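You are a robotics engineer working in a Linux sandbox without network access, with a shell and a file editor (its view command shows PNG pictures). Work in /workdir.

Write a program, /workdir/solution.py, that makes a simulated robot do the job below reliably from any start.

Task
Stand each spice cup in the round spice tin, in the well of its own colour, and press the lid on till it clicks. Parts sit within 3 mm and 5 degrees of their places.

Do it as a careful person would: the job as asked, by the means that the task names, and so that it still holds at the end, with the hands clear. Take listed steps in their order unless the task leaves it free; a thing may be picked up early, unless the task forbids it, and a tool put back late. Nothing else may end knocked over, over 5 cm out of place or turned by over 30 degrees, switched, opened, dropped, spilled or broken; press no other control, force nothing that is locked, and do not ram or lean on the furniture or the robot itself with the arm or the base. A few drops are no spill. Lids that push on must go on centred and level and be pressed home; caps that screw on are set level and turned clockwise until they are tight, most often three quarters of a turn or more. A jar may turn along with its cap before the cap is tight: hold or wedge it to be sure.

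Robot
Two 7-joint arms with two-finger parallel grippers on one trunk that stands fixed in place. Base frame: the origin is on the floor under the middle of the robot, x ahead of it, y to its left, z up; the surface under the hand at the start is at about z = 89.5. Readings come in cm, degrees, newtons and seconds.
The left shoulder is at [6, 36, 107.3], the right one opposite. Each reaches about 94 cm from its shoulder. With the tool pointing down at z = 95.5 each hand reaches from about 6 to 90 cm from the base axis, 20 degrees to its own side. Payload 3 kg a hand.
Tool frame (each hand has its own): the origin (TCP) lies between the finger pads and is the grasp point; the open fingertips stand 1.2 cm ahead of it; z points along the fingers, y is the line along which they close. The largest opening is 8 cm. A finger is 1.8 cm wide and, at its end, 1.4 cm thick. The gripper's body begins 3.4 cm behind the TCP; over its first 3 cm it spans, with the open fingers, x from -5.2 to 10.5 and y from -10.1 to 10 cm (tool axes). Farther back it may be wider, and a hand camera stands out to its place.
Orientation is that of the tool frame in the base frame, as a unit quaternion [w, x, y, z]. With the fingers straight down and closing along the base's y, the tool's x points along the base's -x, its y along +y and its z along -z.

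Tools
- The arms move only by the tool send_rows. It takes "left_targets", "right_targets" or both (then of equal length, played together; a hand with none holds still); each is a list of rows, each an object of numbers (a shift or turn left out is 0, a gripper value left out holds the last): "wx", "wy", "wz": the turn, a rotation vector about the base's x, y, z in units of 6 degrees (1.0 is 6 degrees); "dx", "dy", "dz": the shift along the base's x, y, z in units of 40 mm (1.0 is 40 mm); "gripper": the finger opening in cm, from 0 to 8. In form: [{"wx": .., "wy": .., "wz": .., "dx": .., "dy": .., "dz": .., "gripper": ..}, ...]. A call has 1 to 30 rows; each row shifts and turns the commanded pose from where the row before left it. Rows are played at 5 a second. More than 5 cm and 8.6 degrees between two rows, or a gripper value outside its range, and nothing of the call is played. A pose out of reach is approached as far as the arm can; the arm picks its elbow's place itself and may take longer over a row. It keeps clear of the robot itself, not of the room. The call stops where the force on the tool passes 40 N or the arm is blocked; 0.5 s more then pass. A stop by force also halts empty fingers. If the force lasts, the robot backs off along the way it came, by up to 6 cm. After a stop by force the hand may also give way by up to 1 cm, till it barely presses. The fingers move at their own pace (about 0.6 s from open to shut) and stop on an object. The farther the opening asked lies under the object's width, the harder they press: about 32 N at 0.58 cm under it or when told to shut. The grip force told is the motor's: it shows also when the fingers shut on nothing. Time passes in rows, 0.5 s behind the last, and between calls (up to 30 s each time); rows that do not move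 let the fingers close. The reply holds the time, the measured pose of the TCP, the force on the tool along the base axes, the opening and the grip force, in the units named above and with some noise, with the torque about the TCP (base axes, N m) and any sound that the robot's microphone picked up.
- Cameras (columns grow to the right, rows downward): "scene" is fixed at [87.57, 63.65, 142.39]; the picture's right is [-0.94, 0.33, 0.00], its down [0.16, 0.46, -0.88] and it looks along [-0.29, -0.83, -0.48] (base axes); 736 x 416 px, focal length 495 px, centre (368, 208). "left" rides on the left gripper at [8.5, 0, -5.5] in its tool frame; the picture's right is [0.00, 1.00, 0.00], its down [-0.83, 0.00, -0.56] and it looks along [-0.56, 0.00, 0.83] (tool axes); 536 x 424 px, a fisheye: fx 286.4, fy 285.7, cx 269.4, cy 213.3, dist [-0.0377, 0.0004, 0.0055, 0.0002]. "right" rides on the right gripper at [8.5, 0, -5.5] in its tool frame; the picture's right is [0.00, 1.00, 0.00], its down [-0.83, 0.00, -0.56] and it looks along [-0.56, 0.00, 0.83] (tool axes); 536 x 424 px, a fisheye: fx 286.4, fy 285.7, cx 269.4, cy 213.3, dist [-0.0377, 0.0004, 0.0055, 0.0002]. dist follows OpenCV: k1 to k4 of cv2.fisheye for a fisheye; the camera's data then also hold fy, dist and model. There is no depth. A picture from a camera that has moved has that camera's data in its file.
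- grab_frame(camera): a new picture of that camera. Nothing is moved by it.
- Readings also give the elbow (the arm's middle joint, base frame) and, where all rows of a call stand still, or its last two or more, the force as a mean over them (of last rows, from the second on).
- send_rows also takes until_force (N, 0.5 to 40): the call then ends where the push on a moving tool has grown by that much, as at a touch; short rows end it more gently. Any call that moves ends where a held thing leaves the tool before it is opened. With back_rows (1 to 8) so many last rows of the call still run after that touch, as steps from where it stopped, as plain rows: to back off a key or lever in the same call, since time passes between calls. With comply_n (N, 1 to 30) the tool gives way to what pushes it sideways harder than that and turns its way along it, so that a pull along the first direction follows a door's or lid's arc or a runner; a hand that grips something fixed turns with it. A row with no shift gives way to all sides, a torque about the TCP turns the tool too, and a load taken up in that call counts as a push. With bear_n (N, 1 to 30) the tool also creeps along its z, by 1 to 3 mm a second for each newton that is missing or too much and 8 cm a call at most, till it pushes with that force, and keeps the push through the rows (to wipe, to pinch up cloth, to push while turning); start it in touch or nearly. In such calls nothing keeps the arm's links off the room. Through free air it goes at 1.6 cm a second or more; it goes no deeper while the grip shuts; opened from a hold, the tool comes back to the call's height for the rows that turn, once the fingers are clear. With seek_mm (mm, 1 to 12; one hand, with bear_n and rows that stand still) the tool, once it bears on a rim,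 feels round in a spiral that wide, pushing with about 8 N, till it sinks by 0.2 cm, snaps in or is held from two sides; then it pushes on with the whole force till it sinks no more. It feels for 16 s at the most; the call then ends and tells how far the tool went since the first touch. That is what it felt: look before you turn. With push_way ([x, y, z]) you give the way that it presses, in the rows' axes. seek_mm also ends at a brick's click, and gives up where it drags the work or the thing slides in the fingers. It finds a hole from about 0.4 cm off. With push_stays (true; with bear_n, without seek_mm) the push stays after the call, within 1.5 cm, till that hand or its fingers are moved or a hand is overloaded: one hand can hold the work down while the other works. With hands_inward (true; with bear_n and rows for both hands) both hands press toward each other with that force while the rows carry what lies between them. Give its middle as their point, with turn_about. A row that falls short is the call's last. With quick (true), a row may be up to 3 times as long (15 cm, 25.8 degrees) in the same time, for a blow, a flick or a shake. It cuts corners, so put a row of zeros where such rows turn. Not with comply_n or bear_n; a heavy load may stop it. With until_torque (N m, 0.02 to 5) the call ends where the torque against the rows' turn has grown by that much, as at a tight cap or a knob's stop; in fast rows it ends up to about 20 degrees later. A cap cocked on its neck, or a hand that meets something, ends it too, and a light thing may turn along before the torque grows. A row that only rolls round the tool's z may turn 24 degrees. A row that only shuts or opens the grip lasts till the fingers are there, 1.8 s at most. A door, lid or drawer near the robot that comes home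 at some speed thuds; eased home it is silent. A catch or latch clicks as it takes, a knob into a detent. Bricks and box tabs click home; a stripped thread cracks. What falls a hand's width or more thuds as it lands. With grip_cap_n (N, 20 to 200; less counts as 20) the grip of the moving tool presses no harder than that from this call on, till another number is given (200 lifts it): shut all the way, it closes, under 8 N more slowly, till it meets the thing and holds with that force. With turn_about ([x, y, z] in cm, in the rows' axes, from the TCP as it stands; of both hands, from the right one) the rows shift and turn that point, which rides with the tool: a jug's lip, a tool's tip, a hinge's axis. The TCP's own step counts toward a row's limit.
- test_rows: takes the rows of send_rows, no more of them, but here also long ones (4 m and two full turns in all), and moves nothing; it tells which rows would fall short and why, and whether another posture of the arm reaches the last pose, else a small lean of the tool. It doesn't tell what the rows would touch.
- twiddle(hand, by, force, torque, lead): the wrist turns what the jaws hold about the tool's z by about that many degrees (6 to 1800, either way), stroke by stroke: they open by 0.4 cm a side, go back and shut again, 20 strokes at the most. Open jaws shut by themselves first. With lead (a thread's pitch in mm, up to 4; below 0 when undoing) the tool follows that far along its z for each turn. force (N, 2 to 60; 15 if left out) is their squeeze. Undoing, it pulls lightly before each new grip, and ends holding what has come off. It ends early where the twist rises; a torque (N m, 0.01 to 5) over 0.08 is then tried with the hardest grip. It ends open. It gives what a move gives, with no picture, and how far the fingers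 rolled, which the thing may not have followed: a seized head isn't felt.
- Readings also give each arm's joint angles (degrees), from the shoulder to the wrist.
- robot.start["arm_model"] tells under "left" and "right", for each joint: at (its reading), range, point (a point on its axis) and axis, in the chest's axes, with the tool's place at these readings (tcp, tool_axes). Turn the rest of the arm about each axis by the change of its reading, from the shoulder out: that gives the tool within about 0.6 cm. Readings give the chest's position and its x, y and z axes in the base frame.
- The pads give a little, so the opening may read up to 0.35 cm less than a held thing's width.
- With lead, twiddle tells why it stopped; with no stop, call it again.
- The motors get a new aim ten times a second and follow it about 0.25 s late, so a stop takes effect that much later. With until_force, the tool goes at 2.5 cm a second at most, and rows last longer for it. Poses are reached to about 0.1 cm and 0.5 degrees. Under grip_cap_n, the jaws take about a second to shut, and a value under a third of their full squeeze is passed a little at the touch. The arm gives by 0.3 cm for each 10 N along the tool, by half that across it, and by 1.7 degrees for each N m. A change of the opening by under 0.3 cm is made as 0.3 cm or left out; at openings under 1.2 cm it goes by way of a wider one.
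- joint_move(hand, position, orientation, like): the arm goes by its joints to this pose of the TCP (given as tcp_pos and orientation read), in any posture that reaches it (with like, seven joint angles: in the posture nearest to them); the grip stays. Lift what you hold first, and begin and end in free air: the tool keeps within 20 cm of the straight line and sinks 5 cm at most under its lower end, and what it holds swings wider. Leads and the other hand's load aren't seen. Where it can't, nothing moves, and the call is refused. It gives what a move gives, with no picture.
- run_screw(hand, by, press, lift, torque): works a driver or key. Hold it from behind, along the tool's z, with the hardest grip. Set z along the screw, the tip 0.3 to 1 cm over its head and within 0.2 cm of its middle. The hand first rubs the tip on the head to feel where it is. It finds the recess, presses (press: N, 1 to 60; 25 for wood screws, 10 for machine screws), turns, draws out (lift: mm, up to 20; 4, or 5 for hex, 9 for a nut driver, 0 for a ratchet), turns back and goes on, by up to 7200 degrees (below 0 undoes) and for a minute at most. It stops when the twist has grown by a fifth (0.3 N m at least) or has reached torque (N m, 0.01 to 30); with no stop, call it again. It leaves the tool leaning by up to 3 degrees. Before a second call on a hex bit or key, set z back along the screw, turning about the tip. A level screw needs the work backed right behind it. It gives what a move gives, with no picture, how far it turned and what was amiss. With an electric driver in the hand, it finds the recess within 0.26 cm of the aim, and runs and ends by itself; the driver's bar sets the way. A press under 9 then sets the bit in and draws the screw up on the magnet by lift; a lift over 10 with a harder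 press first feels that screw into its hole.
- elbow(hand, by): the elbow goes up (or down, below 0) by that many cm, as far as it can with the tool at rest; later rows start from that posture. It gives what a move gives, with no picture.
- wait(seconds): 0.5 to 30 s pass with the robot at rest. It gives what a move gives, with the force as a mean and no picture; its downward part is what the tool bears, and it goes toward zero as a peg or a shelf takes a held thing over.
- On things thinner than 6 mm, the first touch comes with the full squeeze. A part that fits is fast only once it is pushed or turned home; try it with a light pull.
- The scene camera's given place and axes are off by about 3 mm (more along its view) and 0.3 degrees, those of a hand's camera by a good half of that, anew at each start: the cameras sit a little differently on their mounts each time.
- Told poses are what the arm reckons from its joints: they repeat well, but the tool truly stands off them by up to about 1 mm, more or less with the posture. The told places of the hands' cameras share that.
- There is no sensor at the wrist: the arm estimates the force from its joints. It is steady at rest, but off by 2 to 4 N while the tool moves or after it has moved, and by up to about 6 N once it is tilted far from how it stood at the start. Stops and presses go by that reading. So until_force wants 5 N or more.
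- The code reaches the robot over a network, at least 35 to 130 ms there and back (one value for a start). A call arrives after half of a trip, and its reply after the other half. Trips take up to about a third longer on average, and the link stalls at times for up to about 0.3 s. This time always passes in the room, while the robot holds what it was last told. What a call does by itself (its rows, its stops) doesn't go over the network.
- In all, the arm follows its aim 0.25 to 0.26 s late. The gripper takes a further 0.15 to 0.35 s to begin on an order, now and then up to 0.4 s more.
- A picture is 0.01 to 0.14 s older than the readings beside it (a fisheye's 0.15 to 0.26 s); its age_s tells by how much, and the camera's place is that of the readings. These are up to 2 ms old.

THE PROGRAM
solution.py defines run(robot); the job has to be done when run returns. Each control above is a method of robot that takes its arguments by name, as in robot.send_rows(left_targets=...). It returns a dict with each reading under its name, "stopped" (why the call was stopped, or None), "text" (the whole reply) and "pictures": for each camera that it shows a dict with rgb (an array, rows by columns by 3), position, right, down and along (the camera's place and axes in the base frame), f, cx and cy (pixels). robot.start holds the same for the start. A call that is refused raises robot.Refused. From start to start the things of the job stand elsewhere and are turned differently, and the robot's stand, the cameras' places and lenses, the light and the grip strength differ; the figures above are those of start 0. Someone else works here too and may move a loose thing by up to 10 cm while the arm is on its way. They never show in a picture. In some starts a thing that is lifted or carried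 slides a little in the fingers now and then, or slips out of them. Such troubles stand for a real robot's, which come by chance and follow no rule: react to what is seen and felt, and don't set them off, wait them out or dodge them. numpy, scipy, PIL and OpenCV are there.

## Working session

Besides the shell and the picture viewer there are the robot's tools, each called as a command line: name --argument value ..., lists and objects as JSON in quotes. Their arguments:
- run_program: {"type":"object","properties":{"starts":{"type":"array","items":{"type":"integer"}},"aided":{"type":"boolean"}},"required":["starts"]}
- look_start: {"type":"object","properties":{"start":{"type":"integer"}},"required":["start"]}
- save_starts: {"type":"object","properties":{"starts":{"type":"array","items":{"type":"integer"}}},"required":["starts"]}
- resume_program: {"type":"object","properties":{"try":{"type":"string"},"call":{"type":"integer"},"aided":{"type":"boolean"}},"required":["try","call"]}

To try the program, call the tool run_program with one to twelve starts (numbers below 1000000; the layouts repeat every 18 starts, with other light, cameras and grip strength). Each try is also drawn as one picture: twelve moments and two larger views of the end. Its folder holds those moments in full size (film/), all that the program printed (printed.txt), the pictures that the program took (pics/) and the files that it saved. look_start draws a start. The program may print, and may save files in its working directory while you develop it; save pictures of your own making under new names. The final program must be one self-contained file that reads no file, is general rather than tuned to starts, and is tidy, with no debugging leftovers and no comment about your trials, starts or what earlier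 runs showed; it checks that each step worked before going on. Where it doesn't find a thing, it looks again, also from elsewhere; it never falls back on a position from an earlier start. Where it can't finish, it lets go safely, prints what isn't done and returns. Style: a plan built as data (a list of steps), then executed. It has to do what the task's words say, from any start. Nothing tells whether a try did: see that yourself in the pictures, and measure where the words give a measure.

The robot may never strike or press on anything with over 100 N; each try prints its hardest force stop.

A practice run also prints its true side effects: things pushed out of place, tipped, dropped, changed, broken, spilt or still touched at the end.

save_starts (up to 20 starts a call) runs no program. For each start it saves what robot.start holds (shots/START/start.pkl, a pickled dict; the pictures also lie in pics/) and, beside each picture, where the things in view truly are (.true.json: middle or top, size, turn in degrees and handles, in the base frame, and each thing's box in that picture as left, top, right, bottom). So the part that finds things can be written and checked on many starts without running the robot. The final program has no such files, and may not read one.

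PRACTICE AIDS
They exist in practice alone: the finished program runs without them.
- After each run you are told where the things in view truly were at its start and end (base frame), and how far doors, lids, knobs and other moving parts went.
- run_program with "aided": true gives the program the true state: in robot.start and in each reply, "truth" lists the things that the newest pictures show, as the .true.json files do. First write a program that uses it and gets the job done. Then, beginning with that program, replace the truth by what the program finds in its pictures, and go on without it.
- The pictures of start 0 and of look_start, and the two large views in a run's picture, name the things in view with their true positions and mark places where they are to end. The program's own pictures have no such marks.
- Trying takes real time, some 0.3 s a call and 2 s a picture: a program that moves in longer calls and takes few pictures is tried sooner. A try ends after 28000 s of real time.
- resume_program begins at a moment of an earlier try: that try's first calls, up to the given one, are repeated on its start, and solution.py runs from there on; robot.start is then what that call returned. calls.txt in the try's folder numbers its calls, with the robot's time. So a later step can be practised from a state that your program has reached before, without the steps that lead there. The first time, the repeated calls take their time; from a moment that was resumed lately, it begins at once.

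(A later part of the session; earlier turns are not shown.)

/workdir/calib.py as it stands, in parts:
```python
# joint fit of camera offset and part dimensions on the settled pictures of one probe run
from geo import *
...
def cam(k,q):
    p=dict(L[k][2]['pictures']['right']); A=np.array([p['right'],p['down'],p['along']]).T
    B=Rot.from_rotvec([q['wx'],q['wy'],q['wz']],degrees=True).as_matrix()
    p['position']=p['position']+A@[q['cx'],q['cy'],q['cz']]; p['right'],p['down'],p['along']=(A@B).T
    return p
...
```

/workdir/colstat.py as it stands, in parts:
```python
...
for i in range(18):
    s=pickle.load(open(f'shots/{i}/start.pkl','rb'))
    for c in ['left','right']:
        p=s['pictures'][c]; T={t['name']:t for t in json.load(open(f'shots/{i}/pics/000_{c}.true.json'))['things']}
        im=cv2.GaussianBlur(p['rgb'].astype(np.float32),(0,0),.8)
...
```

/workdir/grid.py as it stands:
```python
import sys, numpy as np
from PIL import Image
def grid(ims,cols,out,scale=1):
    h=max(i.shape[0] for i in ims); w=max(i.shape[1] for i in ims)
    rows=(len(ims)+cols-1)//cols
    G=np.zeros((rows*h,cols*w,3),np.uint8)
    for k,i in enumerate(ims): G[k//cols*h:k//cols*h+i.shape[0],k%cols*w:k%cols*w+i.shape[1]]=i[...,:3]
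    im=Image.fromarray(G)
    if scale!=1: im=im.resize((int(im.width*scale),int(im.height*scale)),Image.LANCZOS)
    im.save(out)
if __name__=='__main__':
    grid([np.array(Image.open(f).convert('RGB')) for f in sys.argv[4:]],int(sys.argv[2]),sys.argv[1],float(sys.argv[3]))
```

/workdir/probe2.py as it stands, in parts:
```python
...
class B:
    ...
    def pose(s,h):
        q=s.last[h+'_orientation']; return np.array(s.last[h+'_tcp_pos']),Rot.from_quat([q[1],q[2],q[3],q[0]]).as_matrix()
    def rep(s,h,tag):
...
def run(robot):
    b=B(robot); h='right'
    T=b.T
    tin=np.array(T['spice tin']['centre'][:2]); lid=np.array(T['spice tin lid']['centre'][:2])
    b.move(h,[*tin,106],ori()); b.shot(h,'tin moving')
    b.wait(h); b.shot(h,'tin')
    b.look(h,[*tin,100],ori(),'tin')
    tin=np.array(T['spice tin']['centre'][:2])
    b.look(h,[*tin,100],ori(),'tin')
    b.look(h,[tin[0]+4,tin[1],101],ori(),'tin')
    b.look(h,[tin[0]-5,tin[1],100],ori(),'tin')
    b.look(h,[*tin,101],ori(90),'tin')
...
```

```bash
mkdir -p /workdir/src; cd /workdir; cat > src/a_model.py <<'E'
"""Stand eight spice cups in the wells of their colours, then press the tin's lid on.

Lengths are in cm, angles in degrees and poses in the robot's base frame.
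"""
from collections import namedtuple
from dataclasses import dataclass, replace
from functools import cached_property, lru_cache

import cv2
import numpy as np
from scipy import ndimage
from scipy.optimize import linear_sum_assignment
from scipy.spatial.transform import Rotation

UP = np.array([0.0, 0.0, 1.0])
BENCH = 89.5
HANDS = ("right", "left")
SIDE = {"left": 1, "right": -1}


class Setback(Exception):
    """A step didn't go as planned and has to be tried again."""


# ---------------------------------------------------------------- geometry

def unit(v):
    return v / (np.linalg.norm(v, axis=-1, keepdims=True) + 1e-12)


def turn(rotvec):
    return Rotation.from_rotvec(rotvec, degrees=True).as_matrix()


def rotvec(matrix):
    return Rotation.from_matrix(matrix).as_rotvec(degrees=True)


def angle_between(a, b):
    return np.degrees(np.arccos(np.clip(unit(a) @ unit(b), -1, 1)))


def swing(a, b):
    """The shortest rotation that takes direction a to direction b."""
    return turn(unit(np.cross(a, b)) * angle_between(a, b))


def heading(angle):
    angle = np.radians(angle)
    return np.stack([np.cos(angle), np.sin(angle), np.zeros_like(angle)], -1)


def apart(a, b):
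    """Distance as seen from above."""
    return np.linalg.norm((np.asarray(a) - b)[..., :2], axis=-1)


class Pose(namedtuple("Pose", "pos rot")):
    def apply(self, points):
        return points @ self.rot.T + self.pos

    def local(self, points):
        return (points - self.pos) @ self.rot

    def times(self, other):
        return Pose(self.apply(other.pos), self.rot @ other.rot)

    def inverse(self):
        return Pose(-self.pos @ self.rot, self.rot.T)

    def raised(self, height):
        return Pose(self.pos + height * UP, self.rot)


def freedom(shift, tilt=(0, 0, 0), frame=np.eye(3)):
    """How far a thing may be off, along and about a frame's axes: columns of (shift, turn)."""
    basis = np.zeros((6, 6))
    basis[:3, :3] = frame * shift
    basis[3:, 3:] = frame * np.radians(tilt)
    return basis


# ---------------------------------------------------------------- the parts

BLANK, OUTLINE, CREASE, HUE_CREASE = range(4)      # how a corner of a profile shows in pictures


class Lathe:
    """A solid of revolution. Its profile runs from the axis at the foot to the axis at the top."""
    CELL, PAD = 0.04, 3.0

    def __init__(self, profile, patches=(), knob_width=0.0, grip_height=0.0):
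        self.profile = np.array([corner[:2] for corner in profile], float)
        self.marks = [corner[2] for corner in profile]
        self.radius, self.height = self.profile.max(0)
        self.knob_width, self.grip_height = knob_width, grip_height
        along = unit(np.diff(self.profile, axis=0))
        self.normals = np.c_[along[:, 1], -along[:, 0]]
        # Painted spots: r, z, the normal's r and z, weight, whether black, and the angle round the axis.
        self.patches = np.array([(*patch, angle) for patch in patches
                                 for angle in np.radians(np.arange(0, 360, 20))])
        self.hull = cv2.convexHull(self.profile.astype(np.float32))[:, 0]

    @cached_property
    def _distances(self):
        r, z = np.meshgrid(np.arange(0, self.radius + self.PAD, self.CELL),
                           np.arange(-self.PAD, self.height + self.PAD, self.CELL), indexing="ij")
        section = np.vstack([self.profile, self.profile[::-1] * [-1, 1]]).astype(np.float32)
        return -np.vectorize(lambda a, b: cv2.pointPolygonTest(section, (a, b), True))(r, z)

    def distance(self, points):
        """Signed distance of points, given in the solid's frame, from its surface."""
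        cell = np.stack([np.hypot(points[..., 0], points[..., 1]), points[..., 2] + self.PAD], -1) / self.CELL
        near = np.clip(np.rint(cell), 0, np.array(self._distances.shape) - 1).astype(int)
        beyond = np.maximum(np.linalg.norm(cell - near, axis=-1) - 1, 0) * self.CELL
        return self._distances[near[..., 0], near[..., 1]] + beyond

    def edges(self, eye):
        """The edges that may show from an eye: points, tangents, and how much brightness counts."""
        eye_r, eye_angle = np.hypot(*eye[:2]) + 1e-9, np.degrees(np.arctan2(eye[1], eye[0]))
        parts = []
        for i, ((r, z), mark) in enumerate(zip(self.profile, self.marks)):
            if mark == BLANK:
                continue
            angles = np.linspace(0, 360, int(16 + 16 * r), endpoint=False)
            facing = [n_r * (eye_r * np.cos(np.radians(angles)) - r) + n_z * (eye[2] - z) > 0
                      for n_r, n_z in self.normals[i - 1:i + 1]]
            shown = facing[0] != facing[1] if mark == OUTLINE else facing[0] | facing[1]
            parts.append(arc(z * UP, r, eye_angle + angles[shown], 0.1 if mark == HUE_CREASE else 1.0))
            n_r, n_z = self.normals[i]
            if self.marks[i + 1] != BLANK and n_r > 0.9:
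                cosine = (r - n_z * (eye[2] - z) / n_r) / eye_r
                heights = np.arange(z + 0.15, self.profile[i + 1, 1] - 0.1, 0.3)
                for side in (-1, 1) if abs(cosine) < 0.95 else ():
                    line = r * heading(eye_angle + side * np.degrees(np.arccos(cosine))) + heights[:, None] * UP
                    parts.append((line, np.tile(UP, (len(line), 1)), np.ones(len(line))))
        return join(parts)


def arc(centre, radius, angles, brightness=1.0):
    return centre + radius * heading(angles), heading(angles + 90), np.full(len(angles), brightness)


def join(parts):
    return tuple(np.concatenate(column) for column in zip(*parts))


def cup_shape(r):
    return Lathe([(0, 0, BLANK), (r - 0.3, 0, OUTLINE), (r, 0.26, OUTLINE), (r, 3.12, OUTLINE),
                  (r - 0.34, 3.12, CREASE), (r - 0.34, 2.4, BLANK), (0.45, 2.4, BLANK), (0.45, 3.85, BLANK),
                  (0.75, 4.0, OUTLINE), (0.75, 4.75, OUTLINE), (0.6, 4.9, OUTLINE), (0, 4.9, BLANK)],
                 patches=[(r, 0.7, 1, 0, 1, 0), (r, 1.6, 1, 0, 1, 0), (r, 2.5, 1, 0, 1, 0),
                          (r - 0.17, 3.12, 0, 1, 0.8, 0), (0.75, 4.4, 1, 0, 0.4, 0), (0.35, 4.9, 0, 1, 0.3, 0),
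                          (r - 0.6, 0, 0, -1, 1, 0), (r / 3, 0, 0, -1, 0.5, 0)],
                 knob_width=1.38, grip_height=4.55)


LID_SHAPE = Lathe([(0, 1.2, BLANK), (8.85, 1.2, BLANK), (8.85, 0, BLANK), (9.12, 0, BLANK),
                   (9.1, 1.44, HUE_CREASE), (0.9, 1.5, BLANK), (0.9, 2.3, BLANK), (1.38, 2.48, OUTLINE),
                   (1.38, 3.75, OUTLINE), (1.15, 4.0, OUTLINE), (0, 4.0, BLANK)],
                  patches=[(8.5, 1.5, 0, 1, 1, 0), (6.5, 1.5, 0, 1, 0.5, 0), (4.0, 1.5, 0, 1, 0.3, 0),
                           (1.38, 3.0, 1, 0, 1, 1), (0.7, 4.0, 0, 1, 0.7, 1)],
                  knob_width=2.76, grip_height=3.3)
TIN_SHAPE = Lathe([(0, 0, BLANK), (8.75, 0, BLANK), (8.75, 5.6, HUE_CREASE), (8.43, 5.6, OUTLINE),
                   (8.43, 0.35, BLANK), (0, 0.35, BLANK)])
WELL_RING, WELL_FLOOR, WELL_TOP, WELL_PLAY = 5.85, 0.4, 1.3, 0.07
LID_SEAT = 4.4                                     # height of the closed lid's lower edge

CENTRE_CUP = "orange"
RING_CUPS = ("yellow", "red", "green", "blue", "purple", "black", "white")
CUPS = RING_CUPS + (CENTRE_CUP,)
SHAPES = {**dict.fromkeys(RING_CUPS, cup_shape(2.33)), CENTRE_CUP: cup_shape(2.88),
          "lid": LID_SHAPE, "tin": TIN_SHAPE}


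@dataclass
class Thing:
    """A cup (named by its colour) or the lid, with the pose of the middle of its foot."""
    name: str
    pose: Pose

    @property
    def shape(self):
        return SHAPES[self.name]

    @property
    def pos(self):
        return self.pose.pos

    @property
    def axis(self):
        return self.pose.rot[:, 2]

    @property
    def tilt(self):
        return angle_between(self.axis, UP)

    @property
    def middle(self):
        return self.pos + self.axis * self.shape.height / 2

    @property
    def knob(self):
        return self.pos + self.axis * self.shape.grip_height

    def at(self, pose):
        return replace(self, pose=pose)

    def nudged(self, motion):
        """Shifted, and turned about its middle."""
        rot = turn(np.degrees(motion[3:]))
        return self.at(Pose(self.middle + motion[:3] + rot @ (self.pos - self.middle), rot @ self.pose.rot))

    def distance(self, points):
        return self.shape.distance(self.pose.local(points))

    def hides(self, points, eye):
        rays = unit(eye - points)
        size = np.hypot(self.shape.radius, self.shape.height / 2)
        nearest = ((self.middle - points) * rays).sum(1)
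        close = np.linalg.norm(points + nearest[:, None] * rays - self.middle, axis=1) < size
        steps = np.maximum(nearest[close, None] + np.arange(-size, size, 0.15), 0)
        hidden = np.zeros(len(points), bool)
        hidden[close] = (self.distance(points[close, None] + steps[..., None] * rays[close, None]) < -0.05).any(1)
        return hidden

    def local_edges(self, eye):
        return self.shape.edges(eye)

    def edges(self, eye):
        points, tangents, brightness = self.local_edges(self.pose.local(eye))
        return self.pose.apply(points), tangents @ self.pose.rot.T, brightness


@dataclass
class Tin(Thing):
    ring: tuple = ()                               # the wells' colours, counter-clockwise from the tin's x

    def well(self, colour):
        if colour == CENTRE_CUP:
            return WELL_FLOOR * UP
        return WELL_RING * heading(self.ring.index(colour) * 360 / len(self.ring)) + WELL_FLOOR * UP

    def seat(self, name):
        """Where a cup's or the lid's foot belongs."""
        return self.pose.apply(LID_SEAT * UP if name == "lid" else self.well(name))

    def local_edges(self, eye):
        parts = [self.shape.edges(eye)]
        for colour in CUPS:
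            floor, radius = self.well(colour), SHAPES[colour].radius + WELL_PLAY
            towards = np.degrees(np.arctan2(*(eye - floor)[1::-1]))
            parts.append(arc(floor + (WELL_TOP - WELL_FLOOR) * UP, radius, towards + np.arange(-75, 76, 10)))
            parts.append(arc(floor, radius - 0.02, towards + np.arange(105, 256, 10)))
        return join(parts)


def standing(name, pos):
    return Thing(name, Pose(np.array(pos, float), np.eye(3)))


# ---------------------------------------------------------------- the hand

def box_surface(low, high, spacing):
    axes = [np.linspace(a, b, int(np.ceil((b - a) / spacing)) + 1) for a, b in zip(low, high)]
    grid = np.stack(np.meshgrid(*axes), -1).reshape(-1, 3)
    return grid[(np.isclose(grid, low) | np.isclose(grid, high)).any(1)]


CAMERA = Pose(np.array([8.5, 0, -5.5]), np.array([[0, -0.83, -0.56], [1, 0, 0], [0, -0.56, 0.83]]))
PALM = box_surface((-2.3, -10.1, -7), (2.3, 10.1, -3.4), 0.9)
BODY = np.vstack([PALM,
                  box_surface((-3.2, -10.4, -11), (3.2, 10.4, -7), 1.6),
                  box_surface((-5.2, -1.8, -8), (-2.3, 1.8, -4.2), 0.9),
                  box_surface((-4.6, -4.6, -22), (4.6, 9, -11), 2.3),
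                  CAMERA.apply(box_surface((-1.7, -1.7, -2.4), (1.7, 1.7, 0.3), 0.9))])
FINGER = np.vstack([box_surface((-0.9, 0, -0.9), (0.9, 1.4, 1.2), 0.35),
                    box_surface((-1.0, 0.6, -2.0), (1.0, 2.1, -0.9), 0.4),
                    box_surface((-1.1, 0.6, -3.4), (1.1, 2.7, -2.0), 0.4)])


def fingers(width):
    one = FINGER + [0, width / 2, 0]
    return np.vstack([one, one * [1, -1, 1]])

E
cat > src/b_vision.py <<'E'

# ---------------------------------------------------------------- pictures

BENCH_RGB = np.array([140, 120, 60]) / 255
# Soft ranges (0 below the first value, 1 between the middle two) of hue, saturation and value,
# in a picture that is balanced so that the bench has BENCH_RGB.
ANY = (-2, -1, 999, 1000)
COLOURS = {
    "red": ((-22, -12, 20, 26), (0.5, 0.7, 2, 3), (0.08, 0.16, 2, 3)),
    "orange": ((17, 23, 36, 41), (0.72, 0.86, 2, 3), (0.18, 0.28, 2, 3)),
    "yellow": ((36, 42, 56, 64), (0.8, 0.9, 2, 3), (0.22, 0.32, 2, 3)),
    "green": ((58, 72, 160, 175), (0.35, 0.55, 2, 3), (0.06, 0.13, 2, 3)),
    "blue": ((180, 195, 240, 252), (0.2, 0.4, 2, 3), (0.08, 0.16, 2, 3)),
    "purple": ((240, 254, 325, 335), (0.2, 0.4, 2, 3), (0.07, 0.14, 2, 3)),
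    "white": (ANY, (-2, -1, 0.27, 0.42), (0.2, 0.32, 2, 3)),
    "black": (ANY, ANY, (-2, -1, 0.19, 0.28)),
    "bench": ((32, 38, 56, 64), (0.26, 0.36, 0.86, 0.94), (0.17, 0.25, 2, 3)),
}


def to_hsv(rgb):
    hsv = cv2.cvtColor(rgb.astype(np.float32), cv2.COLOR_RGB2HSV)
    hsv[..., 0] = (hsv[..., 0] + 25) % 360 - 25
    return hsv


def sample(image, uv):
    """Bilinear lookup at pixel positions of any shape; zero outside the picture."""
    flat = uv.reshape(-1, 2).astype(np.float32)
    block = np.pad(flat, ((0, 256 - len(flat) % 256), (0, 0))).reshape(-1, 256, 2)
    values = cv2.remap(image, block, None, cv2.INTER_LINEAR).reshape(-1, *image.shape[2:])
    return values[:len(flat)].reshape(uv.shape[:-1] + image.shape[2:])


class View:
    """A picture with its camera; for a hand's camera, also the tool's pose and the opening."""

    def __init__(self, picture, tool=None, width=0.0):
        self.picture, self.tool = picture, tool
        self.eye = np.array(picture["position"], float)
        self.axes = np.array([picture["right"], picture["down"], picture["along"]], float)
        self.clear = self._clear_pixels(width)
        self.rgb = self._balanced(cv2.GaussianBlur(picture["rgb"].astype(np.float32) / 255, (0, 0), 0.7))
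        self.hsv = to_hsv(self.rgb)
        self._colours = {}

    def _clear_pixels(self, width):
        """1 where the room shows: not the frame's border, the lens's dark corners or the own hand."""
        clear = np.zeros(self.picture["rgb"].shape[:2], np.float32)
        clear[4:-4, 4:-4] = 1
        if self.tool is not None:
            rows, columns = np.indices(clear.shape)
            clear[np.hypot(columns - self.picture["cx"], rows - self.picture["cy"]) > self.picture["f"]] = 0
            for points, size in ((fingers(width), 0.22), (PALM, 0.65)):
                points = self.tool.apply(points)
                radii = size * self.picture["f"] / np.linalg.norm(points - self.eye, axis=1)
                for (u, v), radius in zip(self.project(points), radii):
                    cv2.circle(clear, (round(u), round(v)), round(radius), 0, -1)
        return clear

    def _balanced(self, rgb):
        hue, saturation, value = np.moveaxis(to_hsv(rgb), -1, 0)
        bench = (abs(hue - 49) < 17) & (abs(saturation - 0.55) < 0.27) & (value > 0.2) & (self.clear > 0)
        return rgb * (BENCH_RGB / np.median(rgb[bench], axis=0)).astype(np.float32) if bench.any() else rgb

    def project(self, points):
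        x, y, z = np.moveaxis((points - self.eye) @ self.axes.T, -1, 0)
        camera = self.picture
        if camera.get("model") == "fisheye":
            r = np.hypot(x, y) + 1e-9
            theta = np.arctan2(r, z)
            scale = theta * np.polyval([*camera["dist"][::-1], 1], np.minimum(theta, 1.5) ** 2) / r
        else:
            scale = 1 / np.maximum(z, 1e-3)
        return np.stack([camera["cx"] + camera["f"] * x * scale,
                         camera["cy"] + camera.get("fy", camera["f"]) * y * scale], -1)

    def colour(self, name):
        """How well each pixel has this colour, from 0 to 1."""
        if name not in self._colours:
            match = np.prod([np.interp(self.hsv[..., i], limits, (0, 1, 1, 0))
                             for i, limits in enumerate(COLOURS[name])], axis=0)
            if name == "black":
                match *= 1 - np.max([self.colour(other) for other in ("red", "green", "blue", "purple")], axis=0)
            self._colours[name] = match.astype(np.float32)
        return self._colours[name]

    def sees(self, points, things=()):
        seen = sample(self.clear, self.project(points)) > 0.9
        for thing in things:
            seen[seen] = ~thing.hides(points[seen], self.eye)
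        return seen

    def nearest_edges(self, uv, normals, span, brightness):
        """Offset along each normal to the strongest edge within span pixels, and a weight for it."""
        steps = np.arange(-span - 1, span + 1.01, 0.5)
        line = uv[:, None] + normals[:, None] * steps[:, None]
        across = normals[:, None, ::-1] * [1, -1]
        rgb = sum(sample(self.rgb, line + k * across) for k in (-1.2, 0, 1.2)) / 3
        red, green, blue = np.moveaxis(rgb[:, 2:] - rgb[:, :-2], -1, 0)
        strength = np.sqrt((brightness[:, None] * (red + green + blue) / 3) ** 2
                           + (red - green) ** 2 / 2 + ((red + green) / 2 - blue) ** 2 / 2)
        before, here, after = strength[:, :-2], strength[:, 1:-1], strength[:, 2:]
        peaks = here * ((here >= before) & (here >= after)) * np.exp(-0.5 * (steps[2:-2] / span) ** 2)
        best = np.arange(len(uv)), peaks.argmax(1)
        bend = np.minimum(before[best] - 2 * here[best] + after[best], -1e-9)
        offsets = steps[2:-2][best[1]] + np.clip(0.25 * (before[best] - after[best]) / bend, -0.3, 0.3)
        return offsets, np.interp(peaks[best], (0.008, 0.03), (0, 1))


# ---------------------------------------------------------------- fitting and finding

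def fit_edges(thing, views, basis, others=(), spans=(4, 3, 2, 1.5)):
    """Lay a thing's edges on those in the pictures. Returns it and the share of edges that agree."""
    start, state, support = thing, np.zeros(6), 0.0
    for span in spans:
        rows = []
        for view in views:
            points, tangents, brightness = thing.edges(view.eye)
            seen = view.sees(points, [thing, *others])
            points, tangents, brightness = points[seen], tangents[seen], brightness[seen]
            uv = view.project(points)
            normals = unit(view.project(points + 0.01 * tangents) - uv)[:, ::-1] * [1, -1]
            slope = np.stack([((view.project(points + step) - uv) * normals).sum(1) * 100
                              for step in np.eye(3) / 100], 1)
            jacobian = np.hstack([slope, np.cross(points - thing.middle, slope)]) @ basis
            rows.append((jacobian, *view.nearest_edges(uv, normals, span, brightness)))
        jacobian, offsets, weights = join(rows)
        if len(offsets) < 12:
            return thing, 0.0
        step = np.zeros(6)
        for scale in (span, span / 2, span / 3, span / 3):
            trust = weights / (1 + ((offsets - jacobian @ step) / scale) ** 2)
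            step = np.linalg.solve(jacobian.T * trust @ jacobian + np.eye(6), jacobian.T * trust @ offsets - state)
        state += step
        thing = start.nudged(basis @ state)
        support = np.mean(weights * (abs(offsets - jacobian @ step) < 1.2))
    return thing, support


def colour_match(name, feet, axes, views, others=()):
    """For many poses of a cup or the lid: how well its colour fills its outline and stops there."""
    shape, colour = SHAPES[name], "white" if name == "lid" else name
    r, z, normal_r, normal_z, area, black, angle = (column[:, None] for column in shape.patches.T)
    around = heading(np.arange(0, 360, 15))
    feet, axes = feet[:, None], axes[:, None]
    total, seen = 0.0, 0.0
    for view in views:
        sight = unit(view.eye - feet - axes * shape.height / 2)
        sideways = unit(np.cross(axes, sight + 1e-6))
        radial = np.cos(angle) * np.cross(sideways, axes) + np.sin(angle) * sideways
        spots = feet + z * axes + r * radial
        facing = ((normal_r * radial + normal_z * axes) * unit(view.eye - spots)).sum(-1)
        weights = area[:, 0] * np.maximum(facing, 0)

        outward = around[:, :1] * sideways + around[:, 1:2] * np.cross(sight, sideways)
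        rise = (outward * axes).sum(-1, keepdims=True)
        corner = shape.hull[(rise * shape.hull[:, 1] + np.sqrt(abs(1 - rise ** 2)) * shape.hull[:, 0]).argmax(-1)]
        band = feet + corner[..., 1:] * axes + corner[..., :1] * unit(outward - rise * axes) + 0.55 * outward

        shown = weights * view.sees(spots.reshape(-1, 3), others).reshape(weights.shape)
        band_shown = view.sees(band.reshape(-1, 3), others).reshape(band.shape[:2])
        uv = view.project(spots)
        paint = sample(view.colour(colour), uv)
        if black.any():
            paint = np.where(black[:, 0], sample(view.colour("black"), uv), paint)
        inside = (shown * paint).sum(1) / (shown.sum(1) + 1e-6)
        outside = (band_shown * sample(view.colour(colour), view.project(band))).sum(1) / (band_shown.sum(1) + 1e-6)
        share = shown.sum(1) / weights.sum(1)
        total, seen = total + share * (inside - 0.8 * outside), seen + share
    return total / np.maximum(seen, 0.4)


def fit_colour(thing, views, basis, rounds=4, count=150):
    """Search round a pose, in ever narrower clouds of tries, for the best colour match."""
    random = np.random.default_rng(0)
    mean, spread = np.zeros(6), np.ones(6)
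    for _ in range(rounds):
        tries = mean + spread * np.vstack([np.zeros(6), random.normal(size=(count, 6))])
        motions = tries @ basis.T
        axes = Rotation.from_rotvec(motions[:, 3:]).apply(thing.axis)
        feet = thing.middle + motions[:, :3] - axes * thing.shape.height / 2
        scores = colour_match(thing.name, feet, axes, views) - 0.004 * (tries ** 2).sum(1)
        best = tries[np.argsort(-scores)[:count // 12]]
        mean, spread = best.mean(0), 0.7 * best.std(0) + 0.25 * spread
    return thing.nudged(basis @ mean)


Sighting = namedtuple("Sighting", "thing score")
NOT_SEEN = Sighting(None, 0.0)
SURE = 0.55                                        # the score from which a sighting is believed


def examine(guess, views, search, play, others):
    """Fit a cup or the lid near a guess, by colour within `search`, then by edges within `play`."""
    thing, support = fit_edges(fit_colour(guess, views, search), views, play, others)
    match = colour_match(thing.name, thing.pos[None], thing.axis[None], views, others)[0]
    return Sighting(thing, np.sqrt(max(match, 0) * support))


STEP = 0.5
GRID = np.stack(np.meshgrid(np.arange(35, 110, STEP), np.arange(-75, 65, STEP), [BENCH], indexing="ij"), -1)[:, :, 0]


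@lru_cache(maxsize=32)
def grid_pixels(view, height):
    uv = view.project(GRID + height * UP)
    return uv, sample(view.clear, uv)


def ring_kernel(outer, inner=0.0):
    cells = np.arange(-round(outer / STEP), round(outer / STEP) + 1) * STEP
    distance = np.hypot(*np.meshgrid(cells, cells))
    return ((distance <= outer) & (distance >= inner)).astype(np.float32)


def plan_view(views, colour, height, outer, inner=0.0):
    """For each place on the bench: how much of a level disc or ring at this height has the colour."""
    kernel = ring_kernel(outer, inner)
    amount = seen = 0.0
    for view in views:
        uv, clear = grid_pixels(view, height)
        amount, seen = amount + clear * sample(view.colour(colour), uv), seen + clear
    amount, seen = (cv2.filter2D(a, -1, kernel / kernel.sum()) for a in (amount, seen))
    return amount / np.maximum(seen, 0.5)


def peaks(scores, count, least):
    tops = (scores == ndimage.maximum_filter(scores, 9)) & (scores > least)
    return GRID[tops][np.argsort(-scores[tops])[:count]]


def find_standing(name, views, others):
    """Look for a cup or the lid that stands anywhere on the bench."""
    if name == "lid":
        scores = plan_view(views, "white", 1.5, 8.5) * plan_view(views, "black", 3.2, 1.0)
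    else:
        scores = plan_view(views, name, 2.6, SHAPES[name].radius) - 0.7 * plan_view(views, name, 2.6, 5.0, 4.0)
    for other in others:
        if other.name in ("tin", "lid"):
            scores[apart(GRID, other.pos) < other.shape.radius] = 0
    sightings = [examine(standing(name, spot), views, freedom((0.8, 0.8, 0)), freedom((1, 1, 0.03)), others)
                 for spot in peaks(scores, 4, 0.1)]
    return max(sightings, key=lambda sighting: sighting.score, default=NOT_SEEN)


def fit_tin(tin, views, seated, others=()):
    """Refine the tin's pose; the cups seated in it hide their wells."""
    cups = [standing(name, tin.seat(name)) for name in seated]
    return Sighting(*fit_edges(tin, views, freedom((1, 1, 0.3), (0, 0, 4)), [*cups, *others], (8, 5, 3, 2, 1.5)))


def find_tin(views, ring=(), seated=(), others=()):
    """Look for the tin by its ring of colours. Reads the wells' order if it isn't known yet."""
    maps = {name: plan_view(views, name, WELL_FLOOR + 3.1, SHAPES[name].radius, 1.7) if name in seated
            else plan_view(views, name, WELL_TOP - 0.4, 1.6) for name in CUPS}
    circle = ring_kernel(WELL_RING + 0.3, WELL_RING - 0.3).astype(np.uint8)
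    scores = 2 * maps[CENTRE_CUP] + sum(cv2.dilate(maps[name], circle) for name in RING_CUPS)
    count = len(RING_CUPS)
    sightings = []
    for spot in peaks(scores, 2, 3.0):
        cells = ((spot + WELL_RING * heading(np.arange(count * 24) * 15 / count) - GRID[0, 0]) / STEP)[:, 1::-1]
        wells = np.array([sample(maps[name], cells) for name in ring or RING_CUPS]).reshape(count, count, 24)
        options = []
        for phase in range(24):
            orders = ([np.roll(np.arange(count), shift) for shift in range(count)] if ring
                      else [linear_sum_assignment(wells[..., phase].T, maximize=True)[1]])
            options += [(wells[order, np.arange(count), phase].sum(), phase, order) for order in orders]
        match, phase, order = max(options, key=lambda option: option[0])
        yaw = phase * 15 / count + (order.argmin() * 360 / count if ring else 0)
        tin = Tin("tin", Pose(spot, turn(yaw * UP)), ring or tuple(RING_CUPS[i] for i in order))
        if match > 2.0:
            sightings.append(fit_tin(fit_tin(tin, views, seated, others).thing, views, seated, others))
    return max(sightings, key=lambda sighting: sighting.score, default=NOT_SEEN)

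E
cat > dev.py <<'E'
import glob, json, pickle, numpy as np, cv2, time
exec(''.join(open(f).read() for f in sorted(glob.glob('/workdir/src/[a-y]_*.py'))))
from grid import grid
np.set_printoptions(suppress=True,precision=2,linewidth=170)
NAMES=dict(turmeric='yellow',chilli='red',elachi='green',salt='white',jeera='blue',pepper='black',cloves='purple',masala='orange')
def short(n): return {'spice tin':'tin','spice tin lid':'lid'}.get(n) or (NAMES.get(n.split()[0]) if n.endswith(' cup') else None)
def toolpose(st,h):
    q=st[h+'_orientation']; return Pose(np.array(st[h+'_tcp_pos']),Rotation.from_quat([*q[1:],q[0]]).as_matrix())
def mkview(pic,st,c): return View(pic) if c=='scene' else View(pic,toolpose(st,c),st[c+'_width'])
def draw(v,things,S=2,box=None,mask=True,gain=1.3):
    im=v.picture['rgb'].astype(np.float32)*gain
    if mask: im[v.clear==0]=im[v.clear==0]*.7+[50,0,50]
    x0,y0,x1,y1=box or (0,0,im.shape[1],im.shape[0])
    im=np.clip(cv2.resize(im[y0:y1,x0:x1],None,fx=S,fy=S,interpolation=cv2.INTER_CUBIC),0,255).astype(np.uint8)
    for t in things:
        P=t.edges(v.eye)[0]; P=P[v.sees(P,things)]
        for u in (v.project(P)-[x0,y0]+.5)*S-.5: cv2.circle(im,(round(u[0]),round(u[1])),1 if S>1.5 else 0,(0,255,255),-1)
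    return im
E
cat > t_find.py <<'E'
from dev import *
for i in range(18):
    s=pickle.load(open(f'shots/{i}/start.pkl','rb')); t0=time.time()
    T={}
    for c in ['scene','left','right']:
        for t in json.load(open(f'shots/{i}/pics/000_{c}.true.json'))['things']: T[short(t['name'])]=t
    views=[mkview(s['pictures'][c],s,c) for c in ['left','right']]
    tin=find_tin(views); out=[]
    if tin.thing is None: print(i,'no tin'); continue
    t=tin.thing; d=t.seat('yellow')-t.pos; k=t.ring.index('yellow')
    print(i,'tin %.2f'%tin.score,t.pos-[*T['tin']['centre'][:2],89.5],'%.1f'%((np.degrees(np.arctan2(d[1],d[0]))-90-T['tin']['yaw']+180)%360-180),''.join(n[0] for n in t.ring[k:]+t.ring[:k]),end=' ')
    oth=[t]
    for n in ('lid',)+CUPS:
        f=find_standing(n,views,oth)
        print(n[:3],'%.2f/%.1f'%(f.score,apart(f.thing.pos[:2],T[n]['centre'][:2])) if f.thing else None,end=' ')
        if n=='lid' and f.thing: oth.append(f.thing)
    print('%.1fs'%(time.time()-t0))
E
python3 t_find.py
```

```text
0 tin 0.87 [-0.22 -0.25 -0.02] 0.5 yrgwbbp lid 0.85/0.3 yel 0.77/0.1 red 0.74/0.0 gre 0.76/0.1 blu 0.40/72.8 pur 0.69/0.1 bla 0.79/0.2 whi 0.83/0.1 ora 0.79/0.1 4.3s
1 tin 0.85 [-0.25 -0.05 -0.24] -0.2 yrgwbbp lid 0.82/0.3 yel 0.63/0.4 red 0.67/0.3 gre 0.87/0.1 blu 0.33/74.9 pur 0.75/0.2 bla 0.58/0.3 whi 0.78/0.3 ora 0.85/0.3 3.5s
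2 tin 0.85 [-0.11  0.1   0.13] 0.4 yrgwbbp lid 0.71/0.2 yel 0.78/0.1 red 0.75/0.2 gre 0.87/0.1 blu 0.44/62.2 pur 0.87/0.2 bla 0.76/0.1 whi 0.89/0.1 ora 0.91/0.2 3.7s
3 tin 0.90 [0.04 0.05 0.05] 0.0 yrgwbbp lid 0.93/0.2 yel 0.55/0.2 red 0.84/0.1 gre 0.86/0.1 blu 0.36/91.8 pur 0.87/0.0 bla 0.73/0.1 whi 0.70/0.1 ora 0.93/0.1 3.8s
4 tin 0.88 [-0.23 -0.03 -0.16] -0.2 yrgwbbp lid 0.85/0.4 yel 0.73/0.2 red 0.76/0.4 gre 0.89/0.3 blu 0.83/0.3 pur 0.87/0.3 bla 0.71/0.3 whi 0.87/0.3 ora 0.91/0.3 4.5s
5 tin 0.84 [ 0.15 -0.38 -0.02] -0.1 yrgwbbp lid 0.88/0.4 yel 0.70/0.1 red 0.78/0.3 gre 0.85/0.4 blu 0.52/76.2 pur 0.83/0.4 bla 0.64/0.2 whi 0.86/0.2 ora 0.15/2.2 3.1s
6 tin 0.89 [-0.02  0.23 -0.1 ] -0.2 yrgwbbp lid 0.83/0.4 yel 0.72/0.1 red 0.70/0.2 gre 0.84/0.2 blu 0.63/55.0 pur 0.80/0.3 bla 0.67/0.3 whi 0.81/0.2 ora 0.83/0.1 3.9s
7 tin 0.90 [-0.11 -0.16 -0.07] 0.4 yrgwbbp lid 0.88/0.3 yel 0.77/0.2 red 0.80/0.2 gre 0.86/0.1 blu 0.43/83.3 pur 0.89/0.2 bla 0.72/0.2 whi 0.89/0.2 ora 0.91/0.2 3.7s
8 tin 0.88 [ 0.2  -0.   -0.16] -0.6 yrgwbbp lid 0.85/0.1 yel 0.91/0.3 red 0.79/0.2 gre 0.83/0.3 blu 0.40/74.3 pur 0.83/0.3 bla 0.73/0.2 whi 0.79/0.4 ora 0.87/0.3 2.5s
9 tin 0.87 [ 0.14 -0.05 -0.28] 0.0 yrgwbbp lid 0.80/0.3 yel 0.70/0.0 red 0.74/0.1 gre 0.80/0.2 blu 0.36/85.3 pur 0.74/0.0 bla 0.94/0.1 whi 0.84/0.2 ora 0.80/0.2 2.6s
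10 tin 0.89 [-0.06 -0.3  -0.04] -0.7 yrgwbbp lid 0.83/0.3 yel 0.71/0.2 red 0.73/0.4 gre 0.86/0.2 blu 0.33/70.0 pur 0.83/0.2 bla 0.72/0.3 whi 0.87/0.2 ora 0.89/0.3 4.2s
11 tin 0.88 [-0.29  0.11 -0.18] -0.2 yrgwbbp lid 0.76/0.5 yel 0.75/0.4 red 0.80/0.6 gre 0.86/0.3 blu 0.48/32.8 pur 0.80/0.5 bla 0.74/0.5 whi 0.89/0.3 ora 0.80/0.4 4.7s
12 tin 0.88 [ 0.04 -0.18 -0.15] 0.2 yrgwbbp lid 0.78/0.1 yel 0.76/0.2 red 0.80/0.3 gre 0.83/0.2 blu 0.81/0.2 pur 0.77/0.2 bla 0.75/0.2 whi 0.97/0.1 ora 0.86/0.2 4.8s
13 tin 0.86 [ 0.13  0.06 -0.21] 0.1 yrgwbbp lid 0.71/0.1 yel 0.85/0.2 red 0.81/0.3 gre 0.87/0.1 blu 0.58/84.8 pur 0.82/0.0 bla 0.68/0.0 whi 0.85/0.1 ora 0.80/0.0 4.4s
14 tin 0.92 [ 0.04  0.09 -0.1 ] -0.1 yrgwbbp lid 0.86/0.1 yel 0.82/0.1 red 0.77/0.1 gre 0.85/0.1 blu 0.33/93.8 pur 0.86/0.2 bla 0.64/0.1 whi 0.89/0.1 ora 0.92/0.1 5.0s
15 tin 0.85 [-0.42 -0.08  0.29] 0.2 yrgwbbp lid 0.94/0.4 yel 0.80/0.4 red 0.69/0.4 gre 0.86/0.3 blu 0.42/95.4 pur 0.64/0.4 bla 0.71/0.3 whi 0.86/0.3 ora 0.91/0.4 3.8s
16 tin 0.72 [-0.24  0.13  0.03] 0.0 yrgwbbp lid 0.76/0.2 yel 0.80/0.4 red 0.84/0.3 gre 0.75/0.7 blu 0.51/51.6 pur 0.77/0.4 bla 0.69/0.4 whi 0.81/0.5 ora 0.82/0.6 3.4s
17 tin 0.90 [-0.18  0.1   0.09] -0.2 yrgwbbp lid 0.87/0.2 yel 0.65/0.1 red 0.83/0.2 gre 0.86/0.2 blu 0.41/99.1 pur 0.80/0.2 bla 0.69/0.2 whi 0.87/0.2 ora 0.91/0.1 3.4s
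```

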